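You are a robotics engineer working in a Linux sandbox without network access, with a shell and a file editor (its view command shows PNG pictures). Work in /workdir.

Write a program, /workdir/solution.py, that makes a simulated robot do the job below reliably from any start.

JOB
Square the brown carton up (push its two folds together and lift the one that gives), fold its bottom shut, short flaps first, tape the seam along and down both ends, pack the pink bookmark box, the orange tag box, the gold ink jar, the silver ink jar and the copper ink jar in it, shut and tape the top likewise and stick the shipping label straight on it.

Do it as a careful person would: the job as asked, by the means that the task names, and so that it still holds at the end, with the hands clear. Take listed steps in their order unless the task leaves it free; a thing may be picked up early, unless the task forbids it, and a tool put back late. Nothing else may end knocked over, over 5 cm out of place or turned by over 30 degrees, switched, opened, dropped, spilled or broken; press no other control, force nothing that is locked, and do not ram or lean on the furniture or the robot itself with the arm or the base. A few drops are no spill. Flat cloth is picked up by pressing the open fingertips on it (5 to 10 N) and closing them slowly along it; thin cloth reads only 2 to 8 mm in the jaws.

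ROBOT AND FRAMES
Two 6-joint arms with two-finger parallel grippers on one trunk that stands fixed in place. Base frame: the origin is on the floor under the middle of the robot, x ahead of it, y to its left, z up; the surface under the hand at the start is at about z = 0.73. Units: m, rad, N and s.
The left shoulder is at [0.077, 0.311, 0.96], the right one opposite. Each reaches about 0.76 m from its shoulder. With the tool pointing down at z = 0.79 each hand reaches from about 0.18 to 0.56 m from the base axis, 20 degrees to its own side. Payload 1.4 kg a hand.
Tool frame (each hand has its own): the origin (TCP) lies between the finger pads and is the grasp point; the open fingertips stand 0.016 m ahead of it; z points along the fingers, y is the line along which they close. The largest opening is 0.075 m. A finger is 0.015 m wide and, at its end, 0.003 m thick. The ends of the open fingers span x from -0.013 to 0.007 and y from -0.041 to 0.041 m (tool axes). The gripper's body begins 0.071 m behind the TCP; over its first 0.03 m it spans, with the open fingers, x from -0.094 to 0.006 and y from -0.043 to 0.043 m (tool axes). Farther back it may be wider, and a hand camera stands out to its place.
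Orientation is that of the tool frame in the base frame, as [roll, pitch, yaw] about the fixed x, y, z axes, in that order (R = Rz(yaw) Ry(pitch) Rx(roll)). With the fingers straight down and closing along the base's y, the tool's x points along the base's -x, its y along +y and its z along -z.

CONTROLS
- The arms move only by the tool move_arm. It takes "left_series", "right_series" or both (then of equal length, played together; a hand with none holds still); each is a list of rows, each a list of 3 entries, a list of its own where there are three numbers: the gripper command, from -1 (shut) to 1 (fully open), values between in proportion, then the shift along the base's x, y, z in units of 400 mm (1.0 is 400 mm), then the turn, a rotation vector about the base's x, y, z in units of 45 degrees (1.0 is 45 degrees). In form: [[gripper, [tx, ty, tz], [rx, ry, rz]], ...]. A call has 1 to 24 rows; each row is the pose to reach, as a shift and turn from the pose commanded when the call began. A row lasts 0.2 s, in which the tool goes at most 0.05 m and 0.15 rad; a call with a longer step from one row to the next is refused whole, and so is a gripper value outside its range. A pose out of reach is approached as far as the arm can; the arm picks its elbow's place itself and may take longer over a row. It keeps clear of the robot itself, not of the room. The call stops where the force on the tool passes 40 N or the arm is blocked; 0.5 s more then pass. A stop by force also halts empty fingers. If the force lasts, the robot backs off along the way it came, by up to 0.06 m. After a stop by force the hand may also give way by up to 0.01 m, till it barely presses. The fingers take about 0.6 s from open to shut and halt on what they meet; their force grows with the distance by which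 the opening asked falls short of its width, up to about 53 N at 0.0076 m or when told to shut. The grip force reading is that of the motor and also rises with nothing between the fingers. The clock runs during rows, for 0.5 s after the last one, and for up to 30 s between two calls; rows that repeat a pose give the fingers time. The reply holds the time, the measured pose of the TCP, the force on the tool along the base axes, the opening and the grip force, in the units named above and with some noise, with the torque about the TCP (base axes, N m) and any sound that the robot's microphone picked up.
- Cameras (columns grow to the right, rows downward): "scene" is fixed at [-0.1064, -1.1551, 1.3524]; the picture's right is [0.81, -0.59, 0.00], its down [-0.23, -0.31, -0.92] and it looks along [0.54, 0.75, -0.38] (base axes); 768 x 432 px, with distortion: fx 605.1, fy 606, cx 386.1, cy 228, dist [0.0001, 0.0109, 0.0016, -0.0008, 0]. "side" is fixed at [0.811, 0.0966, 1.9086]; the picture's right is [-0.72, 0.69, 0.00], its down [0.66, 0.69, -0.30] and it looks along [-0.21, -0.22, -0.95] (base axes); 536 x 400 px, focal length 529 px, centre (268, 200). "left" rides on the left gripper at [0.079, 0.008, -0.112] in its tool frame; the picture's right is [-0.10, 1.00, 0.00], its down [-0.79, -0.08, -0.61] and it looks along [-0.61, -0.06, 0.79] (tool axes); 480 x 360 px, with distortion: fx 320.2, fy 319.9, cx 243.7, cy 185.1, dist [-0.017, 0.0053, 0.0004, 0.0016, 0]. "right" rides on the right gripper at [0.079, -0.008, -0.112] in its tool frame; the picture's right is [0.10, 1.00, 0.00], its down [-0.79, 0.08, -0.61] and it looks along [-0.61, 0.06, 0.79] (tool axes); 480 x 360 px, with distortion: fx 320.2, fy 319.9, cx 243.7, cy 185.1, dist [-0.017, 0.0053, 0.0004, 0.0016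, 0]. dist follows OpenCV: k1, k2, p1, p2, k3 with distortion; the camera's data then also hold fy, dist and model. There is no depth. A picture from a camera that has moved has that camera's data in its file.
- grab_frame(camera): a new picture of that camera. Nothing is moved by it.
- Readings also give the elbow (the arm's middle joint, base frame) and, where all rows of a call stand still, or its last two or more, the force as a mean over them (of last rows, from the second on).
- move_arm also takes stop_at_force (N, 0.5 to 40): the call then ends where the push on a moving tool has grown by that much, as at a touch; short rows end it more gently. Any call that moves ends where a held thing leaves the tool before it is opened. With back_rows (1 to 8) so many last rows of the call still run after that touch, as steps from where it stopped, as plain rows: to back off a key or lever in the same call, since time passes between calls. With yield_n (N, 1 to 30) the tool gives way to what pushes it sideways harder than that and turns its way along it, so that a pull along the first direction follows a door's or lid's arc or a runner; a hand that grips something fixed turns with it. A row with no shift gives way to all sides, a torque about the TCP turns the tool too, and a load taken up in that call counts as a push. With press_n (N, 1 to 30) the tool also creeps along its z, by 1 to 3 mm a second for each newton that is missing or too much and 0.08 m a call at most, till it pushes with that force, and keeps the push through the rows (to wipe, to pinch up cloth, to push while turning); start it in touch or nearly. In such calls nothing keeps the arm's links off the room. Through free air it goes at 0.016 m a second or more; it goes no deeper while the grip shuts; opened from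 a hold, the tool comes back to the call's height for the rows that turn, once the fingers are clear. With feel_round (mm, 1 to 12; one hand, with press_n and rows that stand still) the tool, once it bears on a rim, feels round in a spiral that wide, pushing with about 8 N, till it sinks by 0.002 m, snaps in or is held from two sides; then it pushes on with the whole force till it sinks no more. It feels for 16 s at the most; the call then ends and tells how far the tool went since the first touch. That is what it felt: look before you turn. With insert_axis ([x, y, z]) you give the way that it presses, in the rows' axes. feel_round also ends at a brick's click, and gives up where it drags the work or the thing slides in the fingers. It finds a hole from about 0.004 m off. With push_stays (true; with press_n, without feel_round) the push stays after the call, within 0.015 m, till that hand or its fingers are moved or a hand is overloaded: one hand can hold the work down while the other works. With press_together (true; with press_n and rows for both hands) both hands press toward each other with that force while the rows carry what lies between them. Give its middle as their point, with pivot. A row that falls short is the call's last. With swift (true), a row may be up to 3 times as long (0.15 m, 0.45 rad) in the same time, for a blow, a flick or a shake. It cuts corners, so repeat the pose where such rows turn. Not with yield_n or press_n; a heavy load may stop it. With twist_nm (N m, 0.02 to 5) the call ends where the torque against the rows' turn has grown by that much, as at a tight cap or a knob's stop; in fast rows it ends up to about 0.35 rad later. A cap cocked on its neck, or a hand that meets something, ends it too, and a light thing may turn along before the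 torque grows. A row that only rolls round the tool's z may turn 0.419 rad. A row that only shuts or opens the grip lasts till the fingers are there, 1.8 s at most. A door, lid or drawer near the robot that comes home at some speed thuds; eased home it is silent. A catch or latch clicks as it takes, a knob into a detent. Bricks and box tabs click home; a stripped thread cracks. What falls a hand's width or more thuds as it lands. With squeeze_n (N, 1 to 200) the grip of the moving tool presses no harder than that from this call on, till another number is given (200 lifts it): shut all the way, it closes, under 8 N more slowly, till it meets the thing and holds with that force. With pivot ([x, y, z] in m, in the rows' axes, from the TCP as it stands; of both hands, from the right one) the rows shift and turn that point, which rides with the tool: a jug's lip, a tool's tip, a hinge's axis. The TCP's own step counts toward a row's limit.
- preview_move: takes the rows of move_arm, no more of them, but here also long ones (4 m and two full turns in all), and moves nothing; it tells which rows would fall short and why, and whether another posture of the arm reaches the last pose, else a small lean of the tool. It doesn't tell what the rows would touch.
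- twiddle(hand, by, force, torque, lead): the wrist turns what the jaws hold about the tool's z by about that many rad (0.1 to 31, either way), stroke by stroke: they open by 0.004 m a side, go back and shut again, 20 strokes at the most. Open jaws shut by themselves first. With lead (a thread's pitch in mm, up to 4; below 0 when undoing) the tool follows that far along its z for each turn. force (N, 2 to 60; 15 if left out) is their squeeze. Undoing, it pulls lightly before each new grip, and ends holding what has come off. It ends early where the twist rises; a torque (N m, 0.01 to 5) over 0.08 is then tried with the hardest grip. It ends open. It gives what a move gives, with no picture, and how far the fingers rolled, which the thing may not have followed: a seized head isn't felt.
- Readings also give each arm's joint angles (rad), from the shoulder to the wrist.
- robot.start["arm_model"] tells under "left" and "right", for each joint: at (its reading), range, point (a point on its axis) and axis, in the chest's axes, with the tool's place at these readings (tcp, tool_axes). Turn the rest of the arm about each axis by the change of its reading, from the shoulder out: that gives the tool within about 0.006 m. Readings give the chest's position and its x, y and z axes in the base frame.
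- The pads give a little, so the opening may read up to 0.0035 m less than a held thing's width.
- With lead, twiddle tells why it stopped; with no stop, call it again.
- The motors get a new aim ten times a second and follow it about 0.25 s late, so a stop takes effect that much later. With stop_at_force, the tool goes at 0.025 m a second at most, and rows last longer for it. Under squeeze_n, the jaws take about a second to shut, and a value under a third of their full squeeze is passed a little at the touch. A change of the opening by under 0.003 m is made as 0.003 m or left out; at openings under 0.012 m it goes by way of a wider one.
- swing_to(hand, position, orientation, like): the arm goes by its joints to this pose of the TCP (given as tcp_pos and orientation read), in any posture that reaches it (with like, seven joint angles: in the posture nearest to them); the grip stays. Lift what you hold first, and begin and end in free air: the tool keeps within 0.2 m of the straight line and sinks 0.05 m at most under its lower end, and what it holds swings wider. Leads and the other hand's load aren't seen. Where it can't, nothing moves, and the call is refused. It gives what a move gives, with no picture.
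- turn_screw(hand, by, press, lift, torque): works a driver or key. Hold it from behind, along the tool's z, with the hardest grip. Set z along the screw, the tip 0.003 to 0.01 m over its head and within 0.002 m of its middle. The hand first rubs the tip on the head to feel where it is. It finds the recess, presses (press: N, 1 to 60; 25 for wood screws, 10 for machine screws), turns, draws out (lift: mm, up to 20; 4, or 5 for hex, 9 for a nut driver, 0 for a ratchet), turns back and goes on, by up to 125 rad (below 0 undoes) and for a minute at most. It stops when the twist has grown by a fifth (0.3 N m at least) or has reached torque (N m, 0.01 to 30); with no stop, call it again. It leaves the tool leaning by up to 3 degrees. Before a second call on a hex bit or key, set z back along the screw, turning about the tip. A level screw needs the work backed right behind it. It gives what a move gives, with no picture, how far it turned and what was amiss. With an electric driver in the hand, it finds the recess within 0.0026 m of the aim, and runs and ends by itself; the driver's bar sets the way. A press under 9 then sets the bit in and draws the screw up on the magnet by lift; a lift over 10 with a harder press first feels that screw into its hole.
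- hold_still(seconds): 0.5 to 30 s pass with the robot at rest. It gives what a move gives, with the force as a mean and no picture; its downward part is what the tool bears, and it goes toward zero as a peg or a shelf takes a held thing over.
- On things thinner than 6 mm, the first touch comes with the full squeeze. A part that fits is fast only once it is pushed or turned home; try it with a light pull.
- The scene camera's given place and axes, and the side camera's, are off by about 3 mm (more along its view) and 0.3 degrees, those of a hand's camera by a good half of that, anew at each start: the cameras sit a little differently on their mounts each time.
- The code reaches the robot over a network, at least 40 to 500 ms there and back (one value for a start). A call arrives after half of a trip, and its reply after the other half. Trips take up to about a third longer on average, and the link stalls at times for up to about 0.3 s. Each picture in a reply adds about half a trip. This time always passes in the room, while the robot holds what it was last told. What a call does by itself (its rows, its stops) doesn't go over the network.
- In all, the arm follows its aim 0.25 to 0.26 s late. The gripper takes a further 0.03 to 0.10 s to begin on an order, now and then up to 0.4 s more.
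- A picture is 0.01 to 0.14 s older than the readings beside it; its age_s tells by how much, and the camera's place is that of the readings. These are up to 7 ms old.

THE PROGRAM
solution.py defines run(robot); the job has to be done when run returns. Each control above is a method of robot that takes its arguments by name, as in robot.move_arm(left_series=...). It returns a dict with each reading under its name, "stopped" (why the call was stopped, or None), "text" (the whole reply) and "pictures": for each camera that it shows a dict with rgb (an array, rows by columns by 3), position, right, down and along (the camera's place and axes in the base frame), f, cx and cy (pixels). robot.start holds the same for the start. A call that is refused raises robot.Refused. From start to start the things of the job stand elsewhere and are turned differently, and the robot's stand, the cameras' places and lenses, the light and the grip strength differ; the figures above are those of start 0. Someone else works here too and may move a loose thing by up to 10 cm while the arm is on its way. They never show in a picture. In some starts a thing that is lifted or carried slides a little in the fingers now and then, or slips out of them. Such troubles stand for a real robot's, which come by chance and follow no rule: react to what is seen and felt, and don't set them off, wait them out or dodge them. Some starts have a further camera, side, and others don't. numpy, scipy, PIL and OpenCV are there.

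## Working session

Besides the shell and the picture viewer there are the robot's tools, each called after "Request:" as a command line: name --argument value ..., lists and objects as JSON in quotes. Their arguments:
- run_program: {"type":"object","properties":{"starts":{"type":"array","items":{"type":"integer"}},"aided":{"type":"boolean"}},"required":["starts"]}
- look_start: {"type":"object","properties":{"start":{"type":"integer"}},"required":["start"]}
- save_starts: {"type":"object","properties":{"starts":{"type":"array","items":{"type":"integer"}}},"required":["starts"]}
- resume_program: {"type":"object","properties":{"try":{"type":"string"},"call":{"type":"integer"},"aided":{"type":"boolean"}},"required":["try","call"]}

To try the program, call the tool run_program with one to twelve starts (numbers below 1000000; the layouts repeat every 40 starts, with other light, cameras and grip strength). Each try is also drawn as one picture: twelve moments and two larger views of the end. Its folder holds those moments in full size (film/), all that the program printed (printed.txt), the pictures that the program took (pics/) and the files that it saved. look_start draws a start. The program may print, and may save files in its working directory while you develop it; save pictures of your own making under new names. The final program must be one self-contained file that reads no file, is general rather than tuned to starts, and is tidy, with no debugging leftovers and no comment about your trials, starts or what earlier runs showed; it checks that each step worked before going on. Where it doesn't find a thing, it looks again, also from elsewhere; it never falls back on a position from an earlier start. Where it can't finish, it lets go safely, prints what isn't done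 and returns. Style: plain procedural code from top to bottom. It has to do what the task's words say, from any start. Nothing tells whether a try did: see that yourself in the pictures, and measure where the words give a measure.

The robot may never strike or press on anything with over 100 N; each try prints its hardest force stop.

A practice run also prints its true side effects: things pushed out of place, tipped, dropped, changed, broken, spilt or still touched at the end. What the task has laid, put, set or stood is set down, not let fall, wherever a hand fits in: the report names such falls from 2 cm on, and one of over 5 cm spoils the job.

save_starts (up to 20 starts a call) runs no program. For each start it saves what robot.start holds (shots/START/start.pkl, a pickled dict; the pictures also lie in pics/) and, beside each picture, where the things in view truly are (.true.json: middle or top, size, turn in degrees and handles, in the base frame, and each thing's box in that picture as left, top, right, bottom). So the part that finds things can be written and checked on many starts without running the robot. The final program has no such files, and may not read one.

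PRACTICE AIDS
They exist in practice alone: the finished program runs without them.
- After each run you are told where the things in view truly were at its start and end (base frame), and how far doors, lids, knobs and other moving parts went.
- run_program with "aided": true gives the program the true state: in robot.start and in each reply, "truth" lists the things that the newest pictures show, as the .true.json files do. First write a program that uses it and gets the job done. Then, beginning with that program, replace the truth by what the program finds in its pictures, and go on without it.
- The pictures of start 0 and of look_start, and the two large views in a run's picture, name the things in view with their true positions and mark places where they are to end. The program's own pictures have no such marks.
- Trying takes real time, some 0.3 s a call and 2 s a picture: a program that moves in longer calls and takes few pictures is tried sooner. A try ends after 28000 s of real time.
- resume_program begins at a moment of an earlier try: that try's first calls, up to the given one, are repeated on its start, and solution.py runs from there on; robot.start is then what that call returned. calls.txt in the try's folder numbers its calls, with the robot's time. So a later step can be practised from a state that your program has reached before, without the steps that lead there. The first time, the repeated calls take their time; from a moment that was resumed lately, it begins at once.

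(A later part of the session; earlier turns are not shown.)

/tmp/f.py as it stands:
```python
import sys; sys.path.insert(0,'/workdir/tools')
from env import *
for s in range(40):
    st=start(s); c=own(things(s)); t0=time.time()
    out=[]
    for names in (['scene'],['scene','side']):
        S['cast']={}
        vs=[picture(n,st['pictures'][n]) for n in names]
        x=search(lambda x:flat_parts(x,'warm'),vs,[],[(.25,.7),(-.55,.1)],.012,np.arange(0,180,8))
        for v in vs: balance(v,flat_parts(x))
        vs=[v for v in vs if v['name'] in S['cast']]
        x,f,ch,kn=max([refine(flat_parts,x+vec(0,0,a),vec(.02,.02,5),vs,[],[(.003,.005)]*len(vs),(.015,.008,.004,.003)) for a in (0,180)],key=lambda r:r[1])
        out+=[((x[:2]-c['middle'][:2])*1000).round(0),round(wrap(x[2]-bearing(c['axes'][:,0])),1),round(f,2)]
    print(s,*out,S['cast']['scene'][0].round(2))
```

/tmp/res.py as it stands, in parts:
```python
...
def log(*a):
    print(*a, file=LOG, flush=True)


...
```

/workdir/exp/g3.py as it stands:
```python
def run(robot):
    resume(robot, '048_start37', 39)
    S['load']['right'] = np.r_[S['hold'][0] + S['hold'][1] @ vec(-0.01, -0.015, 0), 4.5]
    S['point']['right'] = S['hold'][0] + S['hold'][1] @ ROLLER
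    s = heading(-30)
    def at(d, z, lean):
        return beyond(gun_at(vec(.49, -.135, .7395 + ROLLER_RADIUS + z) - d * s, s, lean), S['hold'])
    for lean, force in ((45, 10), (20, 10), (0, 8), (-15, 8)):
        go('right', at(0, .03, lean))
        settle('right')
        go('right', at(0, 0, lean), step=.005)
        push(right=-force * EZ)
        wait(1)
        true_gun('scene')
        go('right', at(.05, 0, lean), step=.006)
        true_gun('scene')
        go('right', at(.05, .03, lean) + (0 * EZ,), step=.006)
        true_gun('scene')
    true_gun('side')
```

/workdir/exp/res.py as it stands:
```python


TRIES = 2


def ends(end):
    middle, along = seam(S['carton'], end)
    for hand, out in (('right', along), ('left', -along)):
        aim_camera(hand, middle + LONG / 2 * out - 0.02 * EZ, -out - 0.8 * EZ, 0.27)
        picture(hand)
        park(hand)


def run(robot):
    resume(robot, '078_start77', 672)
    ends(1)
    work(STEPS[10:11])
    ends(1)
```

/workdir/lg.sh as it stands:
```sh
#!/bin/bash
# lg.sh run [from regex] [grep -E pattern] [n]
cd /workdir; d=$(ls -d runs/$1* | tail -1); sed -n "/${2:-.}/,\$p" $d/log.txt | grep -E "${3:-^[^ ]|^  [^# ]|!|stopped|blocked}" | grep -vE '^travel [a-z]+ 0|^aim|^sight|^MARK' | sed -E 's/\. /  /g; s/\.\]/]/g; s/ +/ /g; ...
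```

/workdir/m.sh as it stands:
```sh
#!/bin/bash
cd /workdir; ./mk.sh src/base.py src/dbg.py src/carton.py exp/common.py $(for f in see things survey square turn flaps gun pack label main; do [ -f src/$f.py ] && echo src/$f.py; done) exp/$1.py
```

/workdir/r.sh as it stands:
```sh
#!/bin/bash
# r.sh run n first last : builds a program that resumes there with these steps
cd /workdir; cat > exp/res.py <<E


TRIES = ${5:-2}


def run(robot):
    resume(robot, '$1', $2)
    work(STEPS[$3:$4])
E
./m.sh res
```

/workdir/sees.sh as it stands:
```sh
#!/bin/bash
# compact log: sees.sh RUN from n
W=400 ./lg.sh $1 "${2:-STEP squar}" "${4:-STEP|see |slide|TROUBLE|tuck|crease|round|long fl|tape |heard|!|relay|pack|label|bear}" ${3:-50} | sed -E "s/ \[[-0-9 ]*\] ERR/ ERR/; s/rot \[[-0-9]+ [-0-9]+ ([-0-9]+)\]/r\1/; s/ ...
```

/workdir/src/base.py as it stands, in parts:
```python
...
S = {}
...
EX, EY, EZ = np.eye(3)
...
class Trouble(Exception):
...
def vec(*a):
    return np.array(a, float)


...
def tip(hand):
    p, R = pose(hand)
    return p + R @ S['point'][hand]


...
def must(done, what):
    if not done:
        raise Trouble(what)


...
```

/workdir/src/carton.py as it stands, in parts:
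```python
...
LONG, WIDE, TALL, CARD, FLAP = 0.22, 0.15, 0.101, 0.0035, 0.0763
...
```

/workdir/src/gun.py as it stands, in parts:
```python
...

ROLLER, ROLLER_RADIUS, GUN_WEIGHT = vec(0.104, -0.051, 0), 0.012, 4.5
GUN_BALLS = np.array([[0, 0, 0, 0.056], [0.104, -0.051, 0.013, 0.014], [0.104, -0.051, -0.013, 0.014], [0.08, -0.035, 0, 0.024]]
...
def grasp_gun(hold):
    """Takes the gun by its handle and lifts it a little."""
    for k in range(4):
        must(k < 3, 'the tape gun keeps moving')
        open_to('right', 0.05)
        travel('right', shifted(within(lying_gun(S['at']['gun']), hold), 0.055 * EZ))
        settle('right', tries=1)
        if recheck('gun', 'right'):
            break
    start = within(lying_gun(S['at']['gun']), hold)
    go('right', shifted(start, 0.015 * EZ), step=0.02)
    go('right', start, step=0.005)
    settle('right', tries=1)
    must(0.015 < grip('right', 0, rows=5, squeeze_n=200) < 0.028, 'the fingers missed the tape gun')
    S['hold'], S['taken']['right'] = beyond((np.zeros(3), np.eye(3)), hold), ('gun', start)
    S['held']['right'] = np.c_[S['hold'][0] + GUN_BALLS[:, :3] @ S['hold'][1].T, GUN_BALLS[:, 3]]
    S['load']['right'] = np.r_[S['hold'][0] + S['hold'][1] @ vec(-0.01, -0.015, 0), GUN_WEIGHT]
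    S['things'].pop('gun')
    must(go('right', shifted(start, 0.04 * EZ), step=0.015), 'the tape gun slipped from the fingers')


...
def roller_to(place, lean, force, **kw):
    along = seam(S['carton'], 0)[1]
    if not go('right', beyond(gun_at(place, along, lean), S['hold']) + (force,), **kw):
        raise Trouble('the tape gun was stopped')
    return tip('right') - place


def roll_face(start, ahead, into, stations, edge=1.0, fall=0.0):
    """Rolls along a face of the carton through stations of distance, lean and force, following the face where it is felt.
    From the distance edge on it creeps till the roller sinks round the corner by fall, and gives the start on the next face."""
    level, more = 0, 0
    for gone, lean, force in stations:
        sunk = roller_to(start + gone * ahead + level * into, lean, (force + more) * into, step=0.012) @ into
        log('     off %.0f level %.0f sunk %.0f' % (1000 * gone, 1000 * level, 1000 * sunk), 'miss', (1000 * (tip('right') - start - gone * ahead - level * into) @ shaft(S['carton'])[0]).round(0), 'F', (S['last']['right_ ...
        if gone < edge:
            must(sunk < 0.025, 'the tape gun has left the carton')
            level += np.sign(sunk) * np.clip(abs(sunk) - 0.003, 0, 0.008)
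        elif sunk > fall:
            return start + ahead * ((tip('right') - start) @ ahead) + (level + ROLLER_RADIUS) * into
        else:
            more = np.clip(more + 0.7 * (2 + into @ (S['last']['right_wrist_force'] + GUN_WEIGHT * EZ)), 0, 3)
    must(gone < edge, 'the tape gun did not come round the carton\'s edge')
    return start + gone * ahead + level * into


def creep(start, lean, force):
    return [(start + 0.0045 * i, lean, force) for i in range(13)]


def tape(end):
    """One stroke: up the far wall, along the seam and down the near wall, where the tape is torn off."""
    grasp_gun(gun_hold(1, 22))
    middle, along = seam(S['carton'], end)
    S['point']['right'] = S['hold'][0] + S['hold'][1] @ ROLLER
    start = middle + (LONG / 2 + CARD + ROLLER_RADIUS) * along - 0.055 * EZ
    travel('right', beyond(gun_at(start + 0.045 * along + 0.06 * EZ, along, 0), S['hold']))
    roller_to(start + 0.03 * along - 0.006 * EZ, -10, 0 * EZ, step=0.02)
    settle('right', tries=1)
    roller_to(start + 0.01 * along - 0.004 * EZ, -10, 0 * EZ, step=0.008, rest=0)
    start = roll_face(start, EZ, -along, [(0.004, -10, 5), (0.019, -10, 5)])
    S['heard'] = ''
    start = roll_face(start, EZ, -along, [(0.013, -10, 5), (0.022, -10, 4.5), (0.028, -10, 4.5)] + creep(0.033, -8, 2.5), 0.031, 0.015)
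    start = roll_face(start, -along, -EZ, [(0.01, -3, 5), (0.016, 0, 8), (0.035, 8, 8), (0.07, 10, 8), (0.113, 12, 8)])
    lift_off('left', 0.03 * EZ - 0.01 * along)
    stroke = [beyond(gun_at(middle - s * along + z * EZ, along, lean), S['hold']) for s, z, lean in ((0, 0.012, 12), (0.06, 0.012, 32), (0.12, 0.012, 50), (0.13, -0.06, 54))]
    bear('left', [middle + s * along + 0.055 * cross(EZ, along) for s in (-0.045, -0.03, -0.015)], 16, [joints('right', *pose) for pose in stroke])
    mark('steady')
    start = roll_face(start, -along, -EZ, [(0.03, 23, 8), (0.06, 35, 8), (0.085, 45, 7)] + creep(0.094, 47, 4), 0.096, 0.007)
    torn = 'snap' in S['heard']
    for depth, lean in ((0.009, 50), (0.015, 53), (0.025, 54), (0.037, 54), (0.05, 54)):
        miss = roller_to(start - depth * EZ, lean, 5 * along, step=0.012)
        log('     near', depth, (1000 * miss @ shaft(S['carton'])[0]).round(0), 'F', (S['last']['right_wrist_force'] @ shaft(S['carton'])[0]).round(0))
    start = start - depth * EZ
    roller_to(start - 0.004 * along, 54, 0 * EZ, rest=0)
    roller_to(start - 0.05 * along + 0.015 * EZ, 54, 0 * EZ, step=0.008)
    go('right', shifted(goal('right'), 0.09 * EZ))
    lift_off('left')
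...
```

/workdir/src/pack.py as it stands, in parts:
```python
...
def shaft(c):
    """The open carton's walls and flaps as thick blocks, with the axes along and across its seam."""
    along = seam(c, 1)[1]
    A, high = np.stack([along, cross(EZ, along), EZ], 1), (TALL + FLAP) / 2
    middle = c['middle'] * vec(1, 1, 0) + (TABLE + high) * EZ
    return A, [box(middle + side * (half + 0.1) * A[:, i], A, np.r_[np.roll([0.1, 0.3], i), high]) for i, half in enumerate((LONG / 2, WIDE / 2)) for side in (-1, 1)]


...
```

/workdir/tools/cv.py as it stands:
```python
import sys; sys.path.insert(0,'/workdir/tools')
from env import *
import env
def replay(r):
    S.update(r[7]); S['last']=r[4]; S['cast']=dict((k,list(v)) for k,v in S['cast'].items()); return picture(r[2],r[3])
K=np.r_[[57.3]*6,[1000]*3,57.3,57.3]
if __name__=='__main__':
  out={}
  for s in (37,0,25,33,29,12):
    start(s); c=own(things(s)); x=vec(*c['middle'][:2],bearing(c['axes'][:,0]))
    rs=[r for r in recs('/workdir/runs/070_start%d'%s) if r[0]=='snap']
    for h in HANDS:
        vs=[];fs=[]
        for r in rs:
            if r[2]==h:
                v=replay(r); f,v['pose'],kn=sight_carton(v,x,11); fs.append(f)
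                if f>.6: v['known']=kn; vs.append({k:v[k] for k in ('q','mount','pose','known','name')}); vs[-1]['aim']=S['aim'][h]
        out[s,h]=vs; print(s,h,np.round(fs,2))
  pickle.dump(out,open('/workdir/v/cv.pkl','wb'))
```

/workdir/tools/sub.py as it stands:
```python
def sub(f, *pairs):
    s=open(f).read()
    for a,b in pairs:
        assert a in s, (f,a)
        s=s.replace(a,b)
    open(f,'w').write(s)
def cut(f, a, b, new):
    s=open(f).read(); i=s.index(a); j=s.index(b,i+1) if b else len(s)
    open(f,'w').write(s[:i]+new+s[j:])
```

Request:
run_program --starts '[111,123,130,141]' --aided true

```text
start 111: the program ran to its end; ended at 991 s after 467 calls; force stops 0; side effects: none; picture: runs/095_start111/film.png
truly, at the start (base frame, m): brown carton middle [0.518, -0.175, 0.732], turned -83.0 degrees; pink bookmark box middle [0.485, 0.105, 0.746], turned -90.0 degrees; brown carton inside top [0.474, -0.181, 0.808], turned -83.0 degrees; orange tag box middle [0.57, 0.105, 0.75], turned -90.0 degrees; gold ink jar middle [0.648, 0.169, 0.754], turned -90.0 degrees; silver ink jar middle [0.648, 0.105, 0.754], turned -90.0 degrees; copper ink jar middle [0.648, 0.041, 0.754], turned -90.0 degrees; shipping label middle [0.753, 0.05, 0.805], turned -109.0 degrees; brown carton front bottom flap middle [0.43, -0.186, 0.732], turned to 0.0 degrees (shut 90.0, open 0.0); brown carton left bottom flap middle [0.429, -0.151, 0.738], turned to 0.0 degrees (shut 90.0, open 0.0); brown carton back bottom flap middle [0.449, -0.335, 0.741], turned to 0.0 degrees (shut 90.0, open 0.0); brown carton left wall middle [0.514, -0.14, 0.738], turned to 2.0 degrees (shut 90.0, open 0.0); brown carton right bottom flap middle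 [0.457, -0.369, 0.734], turned to -0.0 degrees (shut 90.0, open 0.0); brown carton back wall middle [0.537, -0.324, 0.741], turned to 178.0 degrees (shut 90.0, open 0.0); brown carton right wall middle [0.541, -0.359, 0.734], turned to 2.0 degrees (shut 90.0, open 0.0); brown carton left top flap middle [0.598, -0.13, 0.738], turned to 0.0 degrees (shut 90.0, open 0.0)
truly, at the end (base frame, m): brown carton middle [0.533, -0.148, 0.856], turned 137.0 degrees; pink bookmark box middle [0.485, 0.105, 0.746], turned -90.0 degrees; brown carton inside top [0.48, -0.204, 0.901], turned 137.0 degrees; orange tag box middle [0.57, 0.105, 0.75], turned -90.0 degrees; gold ink jar middle [0.648, 0.169, 0.754], turned -90.0 degrees; silver ink jar middle [0.648, 0.105, 0.754], turned -90.0 degrees; copper ink jar middle [0.648, 0.041, 0.754], turned -90.0 degrees; shipping label middle [0.753, 0.05, 0.805], turned -109.0 degrees; brown carton back wall middle [0.425, -0.257, 0.856], turned to 91.7 degrees (shut 90.0, open 0.0); brown carton back bottom flap middle [0.451, -0.229, 0.908], turned to 89.3 degrees (shut 90.0, open 0.0); brown carton left bottom flap middle [0.533, -0.253, 0.903], turned to 89.7 degrees (shut 90.0, open 0.0); brown carton left wall middle [0.56, -0.28, 0.856], turned to 88.3 degrees (shut 90.0, open 0.0); red tape gun middle [0.441, -0.591, 0.759], turned 44.0 degrees; brown carton back top flap middle [0.425, -0.257, 0.768], turned to -0.0 degrees (shut 90.0, open 0.0); brown carton right bottom flap middle [0.425, -0.153, 0.901], turned to 92.6 degrees (shut 90.0, open 0.0); brown carton front bottom flap middle [0.507, -0.176, 0.907], turned to 90.0 degrees (shut 90.0, open 0.0)
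truly, parts that move: brown carton front bottom flap turns from 90 (shut) to 0 (open) degrees: 0 at the start, 0 to 90.3 on the way, 90 at the end; brown carton left bottom flap turns from 90 (shut) to 0 (open) degrees: 0 at the start, 0 to 105 on the way, 89.7 at the end; brown carton back bottom flap turns from 90 (shut) to 0 (open) degrees: 0 at the start, -2.2 to 89.4 on the way, 89.3 at the end; brown carton left wall turns from 90 (shut) to 0 (open) degrees: 2 at the start, 2 to 135 on the way, 88.3 at the end; brown carton right bottom flap turns from 90 (shut) to 0 (open) degrees: -0 at the start, -4.7 to 172 on the way, 92.6 at the end; brown carton back wall turns from 90 (shut) to 0 (open) degrees: 178 at the start, 45 to 178 on the way, 91.7 at the end; brown carton right wall turns from 90 (shut) to 0 (open) degrees: 2 at the start, 2 to 135 on the way, 88.3 at the end; brown carton left top flap turns from 90 (shut) to 0 (open) degrees: 0 at the start, 0 to 0 on the way, 0 at the end
While squaring the carton up: the carton was moved.
While shutting and taping the bottom: the tape tore.
While shutting and taping the bottom: the tape tore.
Not done: shutting and taping the bottom; turning the carton over; packing the pink bookmark box; packing the orange tag box; packing the gold ink jar; packing the silver ink jar; packing the copper ink jar; shutting and taping the top; taking the label; laying the label on; rubbing the label on; putting the tape gun back.

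start 123: the program ran to its end; ended at 993 s after 510 calls; force stops 0; side effects: none; picture: runs/095_start123/film.png
truly, at the start (base frame, m): brown carton middle [0.407, -0.175, 0.732], turned -95.0 degrees; pink bookmark box middle [0.293, 0.115, 0.746], turned -91.0 degrees; brown carton inside top [0.363, -0.171, 0.808], turned -95.0 degrees; orange tag box middle [0.378, 0.114, 0.75], turned -91.0 degrees; gold ink jar middle [0.457, 0.177, 0.754], turned -91.0 degrees; silver ink jar middle [0.456, 0.113, 0.754], turned -91.0 degrees; copper ink jar middle [0.456, 0.049, 0.754], turned -91.0 degrees; shipping label middle [0.568, 0.048, 0.805], turned -95.0 degrees; brown carton left bottom flap middle [0.326, -0.132, 0.738], turned to 0.0 degrees (shut 90.0, open 0.0); brown carton front bottom flap middle [0.319, -0.167, 0.732], turned to 0.0 degrees (shut 90.0, open 0.0); brown carton left wall middle [0.41, -0.14, 0.738], turned to 2.0 degrees (shut 90.0, open 0.0); brown carton back bottom flap middle [0.304, -0.316, 0.741], turned to 0.0 degrees (shut 90.0, open 0.0); order tray middle [0.373, 0.114, 0.735], turned -91.0 degrees; brown carton back wall middle [0.393, -0.324, 0.741], turned to 178.0 degrees (shut 90.0, open 0.0); brown carton left top flap middle [0.495, -0.148, 0.738], turned to 0.0 degrees (shut 90.0, open 0.0); brown carton front top flap middle [0.495, -0.183, 0.732], turned to 0.0 degrees (shut 90.0, open 0.0)
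truly, at the end (base frame, m): brown carton middle [0.487, -0.152, 0.782], turned -40.0 degrees; pink bookmark box middle [0.477, -0.197, 0.75], turned 140.0 degrees; orange tag box middle [0.446, -0.254, 0.756], turned 136.0 degrees; gold ink jar middle [0.211, -0.091, 0.75], turned 171.0 degrees; silver ink jar middle [0.456, 0.114, 0.754], turned -91.0 degrees; copper ink jar middle [0.456, 0.05, 0.754], turned -91.0 degrees; shipping label middle [0.568, 0.048, 0.805], turned -95.0 degrees; brown carton back top flap middle [0.394, -0.272, 0.876], turned to -0.6 degrees (shut 90.0, open 0.0); brown carton right top flap middle [0.528, -0.283, 0.869], turned to -1.4 degrees (shut 90.0, open 0.0); brown carton back wall middle [0.393, -0.274, 0.787], turned to 92.6 degrees (shut 90.0, open 0.0); red tape gun middle [0.417, -0.6, 0.759], turned 44.0 degrees; brown carton right wall middle [0.526, -0.285, 0.785], turned to 87.4 degrees (shut 90.0, open 0.0); orange t-shirt middle [0.601, 0.353, 0.766], its own corners (two of the hem, then the upper outer ends) [[0.605, 0.274, 0.735], [0.597, 0.346, 0.735], [0.699, 0.402, 0.735], [0.524, 0.298, 0.735]], the middle of its top edge [0.624, 0.437, 0.739], 21% lying open; brown carton left top flap middle [0.356, -0.14, 0.869], turned to 0.7 degrees (shut 90.0, open 0.0); shirt basket middle [0.61, 0.35, 0.772], turned 0.0 degrees; brown carton back bottom flap middle [0.417, -0.246, 0.734], turned to 88.3 degrees (shut 90.0, open 0.0)
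truly, parts that move: brown carton left bottom flap turns from 90 (shut) to 0 (open) degrees: 0 at the start, 0 to 93.8 on the way, 89.8 at the end; brown carton front bottom flap turns from 90 (shut) to 0 (open) degrees: 0 at the start, -1 to 90.3 on the way, 90.1 at the end; brown carton left wall turns from 90 (shut) to 0 (open) degrees: 2 at the start, 2 to 135 on the way, 87.4 at the end; brown carton back bottom flap turns from 90 (shut) to 0 (open) degrees: 0 at the start, -2.7 to 88.6 on the way, 88.3 at the end; brown carton back wall turns from 90 (shut) to 0 (open) degrees: 178 at the start, 45 to 178 on the way, 92.6 at the end; brown carton left top flap turns from 90 (shut) to 0 (open) degrees: 0 at the start, -4.8 to 0.7 on the way, 0.7 at the end; brown carton front top flap turns from 90 (shut) to 0 (open) degrees: 0 at the start, -2.4 to 3.5 on the way, 0.5 at the end; brown carton back top flap turns from 90 (shut) to 0 (open) degrees: 0 at the start, -6.7 to 7.1 on the way, -0.6 at the end
While packing the gold ink jar: the gold ink jar was moved.
While packing the gold ink jar: the fingers missed the gold ink jar.
Not done: packing the gold ink jar; packing the silver ink jar; packing the copper ink jar; shutting and taping the top; taking the label; laying the label on; rubbing the label on; putting the tape gun back.

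start 130: the program ran to its end; ended at 868 s after 418 calls; force stops 0; side effects: none; picture: runs/095_start130/film.png
truly, at the start (base frame, m): brown carton middle [0.409, -0.17, 0.732], turned -84.0 degrees; pink bookmark box middle [0.343, 0.115, 0.746], turned -91.0 degrees; brown carton inside top [0.365, -0.174, 0.808], turned -84.0 degrees; orange tag box middle [0.428, 0.114, 0.75], turned -91.0 degrees; gold ink jar middle [0.507, 0.176, 0.754], turned -91.0 degrees; silver ink jar middle [0.506, 0.112, 0.754], turned -91.0 degrees; copper ink jar middle [0.505, 0.048, 0.754], turned -91.0 degrees; shipping label middle [0.64, 0.039, 0.805], turned -92.0 degrees; brown carton left bottom flap middle [0.321, -0.143, 0.738], turned to 0.0 degrees (shut 90.0, open 0.0); brown carton front bottom flap middle [0.321, -0.179, 0.732], turned to 0.0 degrees (shut 90.0, open 0.0); brown carton left wall middle [0.406, -0.135, 0.738], turned to 2.0 degrees (shut 90.0, open 0.0); brown carton back bottom flap middle [0.335, -0.328, 0.741], turned to 0.0 degrees (shut 90.0, open 0.0); brown carton back wall middle [0.424, -0.319, 0.741], turned to 178.0 degrees (shut 90.0, open 0.0); brown carton left top flap middle [0.49, -0.127, 0.738], turned to 0.0 degrees (shut 90.0, open 0.0); brown carton front top flap middle [0.498, -0.161, 0.732], turned to 0.0 degrees (shut 90.0, open 0.0); brown carton right bottom flap middle [0.343, -0.362, 0.734], turned to -0.0 degrees (shut 90.0, open 0.0)
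truly, at the end (base frame, m): brown carton middle [0.495, -0.139, 0.856], turned 141.0 degrees; pink bookmark box middle [0.343, 0.115, 0.746], turned -91.0 degrees; brown carton inside top [0.447, -0.199, 0.901], turned 141.0 degrees; orange tag box middle [0.428, 0.114, 0.75], turned -91.0 degrees; gold ink jar middle [0.507, 0.176, 0.754], turned -91.0 degrees; silver ink jar middle [0.506, 0.112, 0.754], turned -91.0 degrees; copper ink jar middle [0.505, 0.048, 0.754], turned -91.0 degrees; shipping label middle [0.64, 0.039, 0.805], turned -92.0 degrees; brown carton back wall middle [0.396, -0.256, 0.856], turned to 91.6 degrees (shut 90.0, open 0.0); brown carton back bottom flap middle [0.42, -0.227, 0.907], turned to 90.1 degrees (shut 90.0, open 0.0); brown carton left bottom flap middle [0.503, -0.243, 0.903], turned to 89.9 degrees (shut 90.0, open 0.0); brown carton left wall middle [0.532, -0.268, 0.856], turned to 88.4 degrees (shut 90.0, open 0.0); red tape gun middle [0.424, -0.591, 0.759], turned 44.0 degrees; brown carton back top flap middle [0.395, -0.257, 0.768], turned to -0.6 degrees (shut 90.0, open 0.0); brown carton right bottom flap middle [0.387, -0.152, 0.901], turned to 92.7 degrees (shut 90.0, open 0.0); brown carton front bottom flap middle [0.471, -0.169, 0.907], turned to 90.2 degrees (shut 90.0, open 0.0)
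truly, parts that move: brown carton left bottom flap turns from 90 (shut) to 0 (open) degrees: 0 at the start, -2.1 to 100.4 on the way, 89.9 at the end; brown carton front bottom flap turns from 90 (shut) to 0 (open) degrees: 0 at the start, -0.9 to 90.3 on the way, 90.2 at the end; brown carton left wall turns from 90 (shut) to 0 (open) degrees: 2 at the start, 2 to 135 on the way, 88.4 at the end; brown carton back bottom flap turns from 90 (shut) to 0 (open) degrees: 0 at the start, -1.9 to 90.3 on the way, 90.1 at the end; brown carton back wall turns from 90 (shut) to 0 (open) degrees: 178 at the start, 45 to 178 on the way, 91.6 at the end; brown carton left top flap turns from 90 (shut) to 0 (open) degrees: 0 at the start, 0 to 0 on the way, 0 at the end; brown carton front top flap turns from 90 (shut) to 0 (open) degrees: 0 at the start, 0 to 3.8 on the way, 1.7 at the end; brown carton right bottom flap turns from 90 (shut) to 0 (open) degrees: -0 at the start, -5.1 to 172 on the way, 92.7 at the end
While shutting and taping the bottom: the tape tore.
While shutting and taping the bottom: the tape tore.
Not done: shutting and taping the bottom; turning the carton over; packing the pink bookmark box; packing the orange tag box; packing the gold ink jar; packing the silver ink jar; packing the copper ink jar; shutting and taping the top; taking the label; laying the label on; rubbing the label on; putting the tape gun back.

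start 141: the program ran to its end; ended at 1879 s after 906 calls; force stops 0; side effects: none; picture: runs/095_start141/film.png
truly, at the start (base frame, m): brown carton middle [0.479, -0.189, 0.732], turned -91.0 degrees; pink bookmark box middle [0.395, 0.085, 0.746], turned -83.0 degrees; brown carton inside top [0.434, -0.188, 0.808], turned -91.0 degrees; orange tag box middle [0.48, 0.094, 0.75], turned -83.0 degrees; gold ink jar middle [0.55, 0.167, 0.754], turned -83.0 degrees; silver ink jar middle [0.557, 0.103, 0.754], turned -83.0 degrees; copper ink jar middle [0.564, 0.04, 0.754], turned -83.0 degrees; shipping label middle [0.669, 0.047, 0.805], turned -97.0 degrees; brown carton left bottom flap middle [0.395, -0.152, 0.738], turned to 0.0 degrees (shut 90.0, open 0.0); brown carton front bottom flap middle [0.39, -0.187, 0.732], turned to 0.0 degrees (shut 90.0, open 0.0); brown carton left wall middle [0.48, -0.154, 0.738], turned to 2.0 degrees (shut 90.0, open 0.0); brown carton back bottom flap middle [0.387, -0.337, 0.741], turned to 0.0 degrees (shut 90.0, open 0.0); brown carton right bottom flap middle [0.39, -0.372, 0.734], turned to -0.0 degrees (shut 90.0, open 0.0); brown carton back wall middle [0.476, -0.339, 0.741], turned to 178.0 degrees (shut 90.0, open 0.0); brown carton left top flap middle [0.565, -0.155, 0.738], turned to 0.0 degrees (shut 90.0, open 0.0); brown carton right wall middle [0.475, -0.374, 0.734], turned to 2.0 degrees (shut 90.0, open 0.0)
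truly, at the end (base frame, m): brown carton middle [0.522, -0.131, 0.782], turned -56.0 degrees; shipping label middle [0.487, -0.156, 0.835], turned -146.0 degrees; brown carton back top flap middle [0.428, -0.198, 0.833], turned to 90.0 degrees (shut 90.0, open 0.0); brown carton right top flap middle [0.499, -0.237, 0.829], turned to 89.8 degrees (shut 90.0, open 0.0); brown carton back wall middle [0.397, -0.219, 0.782], turned to 91.6 degrees (shut 90.0, open 0.0); brown carton right wall middle [0.521, -0.268, 0.782], turned to 88.4 degrees (shut 90.0, open 0.0); red tape gun middle [0.539, -0.567, 0.759], turned 3.0 degrees; brown carton front top flap middle [0.49, -0.152, 0.833], turned to 90.1 degrees (shut 90.0, open 0.0); brown carton back bottom flap middle [0.428, -0.198, 0.732], turned to 90.0 degrees (shut 90.0, open 0.0); brown carton left top flap middle [0.419, -0.113, 0.828], turned to 91.9 degrees (shut 90.0, open 0.0); order tray middle [0.475, 0.094, 0.735], turned -83.0 degrees; orange t-shirt middle [0.701, 0.353, 0.766], its own corners (two of the hem, then the upper outer ends) [[0.705, 0.274, 0.735], [0.697, 0.346, 0.735], [0.799, 0.402, 0.735], [0.624, 0.298, 0.735]], the middle of its top edge [0.724, 0.437, 0.739], 21% lying open; shirt basket middle [0.71, 0.35, 0.772], turned 0.0 degrees; brown carton left wall middle [0.397, -0.082, 0.782], turned to 88.4 degrees (shut 90.0, open 0.0)
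truly, parts that move: brown carton left bottom flap turns from 90 (shut) to 0 (open) degrees: 0 at the start, 0 to 93.4 on the way, 89.7 at the end; brown carton front bottom flap turns from 90 (shut) to 0 (open) degrees: 0 at the start, 0 to 90.3 on the way, 90 at the end; brown carton left wall turns from 90 (shut) to 0 (open) degrees: 2 at the start, 2 to 135 on the way, 88.4 at the end; brown carton back bottom flap turns from 90 (shut) to 0 (open) degrees: 0 at the start, -5.2 to 90.3 on the way, 90 at the end; brown carton right bottom flap turns from 90 (shut) to 0 (open) degrees: -0 at the start, -2.2 to 172 on the way, 89.7 at the end; brown carton back wall turns from 90 (shut) to 0 (open) degrees: 178 at the start, 45 to 178 on the way, 91.6 at the end; brown carton left top flap turns from 90 (shut) to 0 (open) degrees: 0 at the start, -0.2 to 172 on the way, 91.9 at the end; brown carton right wall turns from 90 (shut) to 0 (open) degrees: 2 at the start, 2 to 135 on the way, 88.4 at the end
While packing the gold ink jar: the gold ink jar was moved.
The carton is packed, taped and labelled.
```

```bash
cd /workdir; for r in 095_start111 095_start130 095_start123 095_start141; do echo == $r; grep -E "^heard|tape (wall|top)" runs/$r/log.txt; done; W=130 ./lg.sh 095_start130 "STEP shutting" " off | near |^heard|!" 50
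```

```text
== 095_start111
heard ripripripsnap, ripripripripripripripripripripripsnap
heard ripripripsnap, ripripripripripripripripripripsnap
== 095_start130
heard ripripsnap, ripripripripripripripripripripripsnap
heard ripripripsnap, ripripripripripripripripripsnap
== 095_start123
heard ripripripripripripripripripripripripsnap
  tape wall right [True, True]
  tape wall left [True, True]
  tape top [None, None, None, None, None, None, None, None, None, None, None, None, None, None]
== 095_start141
heard ripripripripripripripripripripripripsnap
  tape wall right [True, True]
  tape wall left [True, True]
  tape top [None, None, None, None, None, None, None, None, None, None, None, None, None, None]
heard ripripripripripripripripripripripripripsnap, ripsnap
  tape wall right [True, True]
  tape wall left [True, True]
  tape top [None, None, None, None, None, None, None, None, None, None, None, None, None, None]
 off 4 level 0 sunk -3 miss [3 1 -8] F [11 0 -3]
 ! heard: rip
 off 19 level 0 sunk -1 miss [1 0 -10] F [5 -0 -7]
 ! heard: rip
 off 13 level 0 sunk -1 miss [1 1 -9] F [1 -1 -7]
 ! heard: rip
 off 22 level 0 sunk -2 miss [2 1 -6] F [2 -1 -7]
 off 28 level 0 sunk -2 miss [2 0 -4] F [1 -1 -7]
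 off 33 level 0 sunk -5 miss [5 2 -8] F [9 1 -2]
 off 38 level 0 sunk -5 miss [5 1 -10] F [2 -0 -7]
 off 42 level 0 sunk 1 miss [-1 0 -6] F [0 -1 -4]
 off 46 level 0 sunk 49 miss [-49 -6 0] F [-2 -1 -5]
 ! heard: snap, rip
 off 10 level 0 sunk 6 miss [-23 -4 -6] F [4 1 3]
 off 16 level 3 sunk 4 miss [-17 -4 -4] F [4 0 6]
 off 35 level 4 sunk 2 miss [-2 -3 -2] F [3 1 6]
 ! heard: rip
 off 70 level 4 sunk 1 miss [5 -3 -1] F [3 2 5]
 ! heard: rip
 off 113 level 4 sunk 1 miss [4 -3 -1] F [3 1 4]
 ! heard: rip
 off 30 level 0 sunk 0 miss [0 -3 -0] F [2 1 4]
 ! heard: rip
 off 60 level 0 sunk -1 miss [-1 -1 1] F [1 1 5]
 ! heard: rip
 off 85 level 0 sunk -1 miss [3 -1 1] F [0 0 4]
 ! heard: rip
 off 94 level 0 sunk -2 miss [4 -3 2] F [0 1 1]
 off 98 level 0 sunk -2 miss [6 -3 2] F [2 -0 -2]
 off 103 level 0 sunk -2 miss [6 -4 2] F [3 -1 -0]
 off 108 level 0 sunk -2 miss [8 -5 2] F [3 -2 -2]
 off 112 level 0 sunk -2 miss [8 -4 2] F [3 -2 -1]
 off 116 level 0 sunk 15 miss [-5 -7 -15] F [2 -1 -5]
 ! heard: rip
 near 0.009 [6 -6 -1] F [-4 0 -3]
 ! heard: rip
 near 0.015 [6 -6 -0] F [-4 0 -2]
 ! heard: rip
 near 0.025 [7 -6 1] F [-3 -0 -1]
 near 0.037 [8 -6 2] F [-3 -0 -2]
 ! heard: rip
 near 0.05 [8 -6 2] F [-4 -1 -3]
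 ! heard: snap
heard ripripsnap, ripripripripripripripripripripripsnap
 off 4 level 0 sunk -1 miss [1 -0 -10] F [11 0 -3]
 ! heard: rip
 off 19 level 0 sunk 0 miss [-0 -1 -10] F [2 -2 -8]
 ! heard: rip
 off 13 level 0 sunk 0 miss [-0 -0 -2] F [0 -2 -7]
 ! heard: rip
```

```bash
cd /workdir; for r in 089_start111 095_start111 095_start123 095_start141 082_start128 079_start77 078_start77; do echo == $r; grep -E " off | near 0.009|^heard|heard:" runs/$r/log.txt | sed -E 's/\. /  /g; s/\.\]/]/g; s/ +/ /g; s/\[ /[/g; s/ level / L/; s/ sunk -?[0-9]+ miss//; s/ F \[.*//' | awk '/^ off 4 L/{p=1; n++} /^ off 16 L/{p=0; print ""} p{printf "%s;", $0}' | sed 's/ ! heard://g; s/ off / /g'; done
```

```text
== 089_start111
 4 L0 [0 1 -10]; rip; 19 L0 [-1 1 -13]; rip; 34 L0 [-2 0 -9]; 41 L0 [1 4 -6]; 46 L0 [1 1 -7]; 50 L0 [1 1 -6]; 54 L0 [1 1 -5]; 59 L0 [0 1 -2]; 64 L0 [-2 -0 -2]; 68 L0 [-22 -4 3]; snap, rip; 10 L0 [-16 -3 -5];
== 095_start111
 4 L0 [-0 0 -10]; rip; 19 L0 [-2 0 -10]; rip; 13 L0 [-4 -0 -4]; rip; 22 L1 [-3 0 0]; 28 L1 [-3 1 4]; 33 L1 [-1 1 -8]; 38 L1 [-1 1 -11]; rip; 42 L1 [-10 -1 5]; 46 L1 [-85 -5 14]; snap, rip; 10 L0 [-17 -5 -11]; rip;
 4 L0 [-1 1 -11]; rip; 19 L0 [-2 -0 -15]; rip; 13 L0 [-2 -1 -7]; rip; 22 L0 [-1 -0 0]; rip; 28 L0 [-7 1 9]; 33 L4 [-1 4 4]; 38 L4 [-2 4 2]; 42 L4 [-70 -4 9]; snap, rip; 10 L0 [-23 -4 -7];
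== 095_start123
 4 L0 [1 3 -6]; rip; 19 L0 [-0 1 -7]; 13 L0 [-0 0 -6]; rip; 22 L0 [1 0 -3]; 28 L0 [0 -0 -3]; 33 L0 [2 3 -1]; rip; 38 L0 [-3 1 1]; 42 L0 [-10 1 0]; 46 L0 [-57 -7 3]; rip; 10 L0 [-24 -5 -7];
== 095_start141
 4 L0 [3 1 -5]; rip; 19 L-0 [3 1 -7]; 13 L0 [3 1 -9]; rip; 22 L0 [3 1 -7]; 28 L-0 [3 1 -5]; 33 L-0 [-3 5 3]; 38 L-0 [-5 3 0]; 42 L-0 [-29 -4 -1]; rip; 10 L0 [-16 -4 -4];
 4 L0 [2 2 -7]; rip; 19 L0 [2 3 -5]; 13 L0 [1 3 -6]; rip; 22 L0 [3 3 -4]; 28 L0 [2 2 -5]; rip; 33 L0 [-0 5 2]; 38 L0 [-1 4 -2]; 42 L0 [-2 3 -3]; 46 L0 [-31 -5 -2]; rip; 10 L0 [-19 -5 -2];
== 082_start128
 4 L0 [4 2 -6]; rip; 19 L-1 [3 2 -2]; rip; 34 L-1 [3 3 -0]; 41 L-1 [6 3 -5]; 46 L-1 [6 2 -6]; 50 L-1 [6 2 -7]; 54 L-1 [-1 2 -1]; 59 L-1 [-4 0 -1]; 64 L-1 [-28 -6 -2]; rip; 10 L0 [-19 -3 -2];
== 079_start77
 4 L0 [3 4 -3]; rip; 19 L-0 [2 3 -3]; rip; 34 L-0 [2 2 -4]; 41 L-0 [6 3 -2]; 46 L-0 [6 2 -4]; 50 L-0 [6 2 -5]; 54 L-0 [3 1 -3]; 59 L-0 [-5 0 -1]; 64 L-0 [-31 -5 -3]; rip; 0 L0 [-22 -6 -3]; 4 L0 [-18 -6 -3]; rip; 30 L0 [-3 -5 -2]; rip; 70 L0 [-3 -4 -2]; rip; 113 L0 [-3 -4 -2]; rip; 30 L0 [-4 -3 -1]; rip; 60 L0 [-2 -2 -0]; rip; 85 L0 [2 -1 2]; rip; 94 L0 [3 -2 4]; 98 L-1 [3 -2 3]; 103 L-1 [-7 -0 -4]; 108 L-1 [-11 -9 -20]; rip; 9 L0 [7 -10 -1]; rip; 15 L4 [3 -5 -2]; 25 L5 [3 -4 -1]; rip; 37 L5 [3 -3 3]; snap, rip; 50 L5 [3 -2 3]; snap;heard rip, snap, ripripripripripripripripripripripripripripsnap, ripsnap;== 078_start77
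 4 L0 [-18 -5 -3]; 30 L0 [0 -4 -2]; rip; 70 L0 [-2 -3 -2]; rip; 113 L0 [-4 -4 -2]; rip; 30 L0 [-5 -3 -1]; rip; 60 L0 [-2 -1 -0]; rip; 85 L0 [2 -1 2]; rip; 94 L0 [5 -4 4]; 98 L-1 [2 -2 3]; 103 L-1 [1 -2 3]; 108 L-1 [-11 -7 -18]; rip; 0 L0 [7 -7 0]; snap; 3 L4 [44 -38 23]; 15 L12 [51 -39 34]; 32 L20 [56 -40 50]; 48 L28 [61 -42 65]; rip;heard ripsnap, ripripripripripripripripripripsnaprip; snap;
```

```bash
cd /workdir; python3 - <<'E'
exec(open('tools/sub.py').read())
cut('src/gun.py', "def roll_face(", "def tape(end)", '''def roll_face(start, ahead, into, stations):
    """Rolls along a face of the carton through stations of distance, lean and force. Gives the start anew, on the face as it was felt."""
    for gone, lean, force in stations:
        sunk = roller_to(start + gone * ahead, lean, force * into, step=0.012) @ into
        log('     off %.0f' % (1000 * gone), (1000 * (tip('right') - start - gone * ahead) @ shaft(S['carton'])[0]).round(0))
        must(sunk < 0.025, 'the tape gun has left the carton')
        start = start + np.sign(sunk) * np.clip(abs(sunk) - 0.003, 0, 0.008) * into
    return start


def round_edge(edge, ahead, into, lean, force, fall, clear):
    """Creeps on till the roller sinks round an edge by fall, or is clear of it, and gives the start on the next face.
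    Close to the edge it presses only with this force, since the soft arm leaps round it and a long leap tears the tape."""
    for gone in np.arange(-0.018, 0.036, 0.0045):
        close = (tip('right') - edge) @ ahead > -0.015
        sunk = roller_to(edge + gone * ahead, lean, (force if close else 4.5) * into, step=0.012) @ into
        past = (tip('right') - edge) @ ahead
        log('     edge %.0f past %.0f sunk %.0f' % (1000 * gone, 1000 * past, 1000 * sunk), close)
        if sunk > fall or past > clear:
            return edge + past * ahead + ROLLER_RADIUS * into
    raise Trouble('the tape gun did not come round the carton\\'s edge')


''')
sub('src/gun.py',
("ROLLER, ROLLER_RADIUS, GUN_WEIGHT = vec(0.104, -0.051, 0), 0.012, 4.5", "ROLLER, ROLLER_RADIUS = vec(0.104, -0.051, 0), 0.012"),
("vec(-0.01, -0.015, 0), GUN_WEIGHT]", "vec(-0.01, -0.015, 0), 4.5]"),
("""    start = roll_face(start, EZ, -along, [(0.013, -10, 5), (0.022, -10, 4.5), (0.028, -10, 4.5)] + creep(0.033, -8, 2.5), 0.031, 0.015)
    start = roll_face(start, -along, -EZ, [(0.01, -3, 5), (0.016, 0, 8),""",
"""    start = roll_face(start, EZ, -along, [(0.031, -10, 5)])
    start = round_edge(start + 0.055 * EZ, EZ, -along, -9, 2.2, 0.015, 0.015)
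    start = roll_face(start, -along, -EZ, [(0.007, -3, 5), (0.016, 0, 8),"""),
("""    start = roll_face(start, -along, -EZ, [(0.03, 23, 8), (0.06, 35, 8), (0.085, 45, 7)] + creep(0.094, 47, 4), 0.096, 0.007)
""", """    start = roll_face(start, -along, -EZ, [(0.143, 23, 8), (0.173, 35, 8), (0.198, 45, 7)])
    start = round_edge(start - (LONG + 0.005) * along, -along, -EZ, 47, 4, 0.007, 1)
"""))
E
./m.sh full; ./sees.sh 095_start123 "STEP packing the gold" 30 "STEP|fit|relay|pack|TROUBLE|!|travel"; grep -n -B12 "TROUBLE.*missed" runs/095_start123/log.txt | cut -c1-150; grep -E "STEP|MARK shut" runs/095_start111/log.txt runs/095_start130/log.txt
```

```text
STEP packing the gold ink jar 458 884.3
relay lgold cost 0.0 [0.27 -0.06 0 ]
 fit gold [0.4546 0.1843 0 ] 0.73 doubt 1.9 [(left, 1074)] ERR -2 7 0
pack gold cost 0.0 0.2
travel right -0.002 [0.068 0.023]
 fit gold [0.2692 -0.0643 0 ] 0.00 doubt 11.8 [(right, 464)] ERR 49 21 0
 fit gold [0.2232 -0.0864 0 ] 0.68 doubt 2.3 [(right, 577)] ERR 3 -1 0
 fit gold [0.2232 -0.0866 0 ] 0.68 doubt 2.3 [(right, 662)] ERR 3 -2 0
 fit gold [0.223 -0.086 0 ] 0.68 doubt 2.3 [(right, 431)] ERR 3 -1 0
TROUBLE 484 the gold ink jar was moved
STEP packing the gold ink jar 491 954.4
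relay lgold cost 1.7 [0.37 0.06 0 ]
 fit gold [0.2226 -0.0828 0 ] 0.22 doubt 2.7 [(left, 180)] ERR 3 2 0
 fit gold [0.2308 -0.0745 0 ] 0.42 doubt 2.9 [(left, 250)] ERR 11 11 0
 fit gold [0.2601 -0.0568 0 ] 0.29 doubt 4.6 [(left, 396)] ERR 40 28 0
 fit gold [0.2541 -0.0475 0 ] 0.23 doubt 4.0 [(left, 411)] ERR 34 37 0
TROUBLE 503 the fingers missed the gold ink jar
746-  #496 r [ 361. -438.  987.] e [ 2.  1. -3.] F [-3.  1. -3.] w74.9/0 
747-travel left 0.003 [0.068 0.018]
748-  #497 l [311. -19. 834.] e [88. 67. 33.] F [-2.  0.  0.] w61.1/0 
749-  #498 l [220. -85. 799.] e [-3.  2. -2.] F [-2.  2.  0.] w61.1/0 
750-  #499 l [223. -85. 801.] e [-0.  1. -0.] F [-3.  2. -0.] w61.1/0 
751-  fit gold [ 0.2226 -0.0828 -0.    ] found 0.22 doubt 2.7 [('left', 180)] ERR 3 2 0
752-  fit gold [ 0.2308 -0.0745 -0.    ] found 0.42 doubt 2.9 [('left', 250)] ERR 11 11 0
753-  fit gold [ 0.2601 -0.0568  0.    ] found 0.29 doubt 4.6 [('left', 396)] ERR 40 28 0
754-  fit gold [ 0.2541 -0.0475 -0.    ] found 0.23 doubt 4.0 [('left', 411)] ERR 34 37 0
755-  #501 l [231. -73. 773.] e [-0.  1. -0.] F [ 0. -1.  1.] w61.1/0 
756-  #502 l [231. -74. 752.] e [0. 1. 1.] F [ 0. -1.  1.] w61.1/0 
757-  #503 l [231. -73. 751.] e [-0.  1. -0.] F [1. 0. 2.] w21.8/0 stopped in row 1 (left hand): the held thing left the tool; the comman
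758:TROUBLE 503 the fingers missed the gold ink jar
runs/095_start111/log.txt:STEP finding the things None 0.0
runs/095_start111/log.txt:STEP squaring the carton up 49 134.0
runs/095_start111/log.txt:STEP squaring the carton up 80 197.7
runs/095_start111/log.txt:STEP standing it on its top 126 294.3
runs/095_start111/log.txt:STEP shutting and taping the bottom 157 379.1
runs/095_start111/log.txt:MARK shut 296
runs/095_start111/log.txt:STEP shutting and taping the bottom 363 782.9
runs/095_start111/log.txt:MARK shut 404
runs/095_start130/log.txt:STEP finding the things None 0.0
runs/095_start130/log.txt:STEP squaring the carton up 51 140.4
runs/095_start130/log.txt:STEP standing it on its top 115 258.9
runs/095_start130/log.txt:STEP shutting and taping the bottom 145 340.4
runs/095_start130/log.txt:MARK shut 269
runs/095_start130/log.txt:STEP shutting and taping the bottom 334 699.2
runs/095_start130/log.txt:MARK shut 353
```

```bash
cd /workdir; sed -n 1,40p tools/sn.py; cd tools; python3 sn.py 095_start123 left 500; cd ..; ./r.sh 095_start111 296 3 4 1
```

```text
"""sn.py RUN name [n...] : raw snaps of a camera"""
import os
from cv import *
run,name=sys.argv[1:3]; ns=[int(a) for a in sys.argv[3:]]
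ims=[]
for r in recs('/workdir/runs/'+run):
    if r[0]=='snap' and r[2] in name.split(',') and (not ns or r[1] in ns):
        im=r[3]['rgb'][...,::-1].copy(); cv2.putText(im,'%d %s'%(r[1],r[2]),(5,25),0,.8,(0,255,255),2); ims.append(im)
mosaic(ims,int(os.environ.get('C',3)),int(os.environ.get('W',420)))
```

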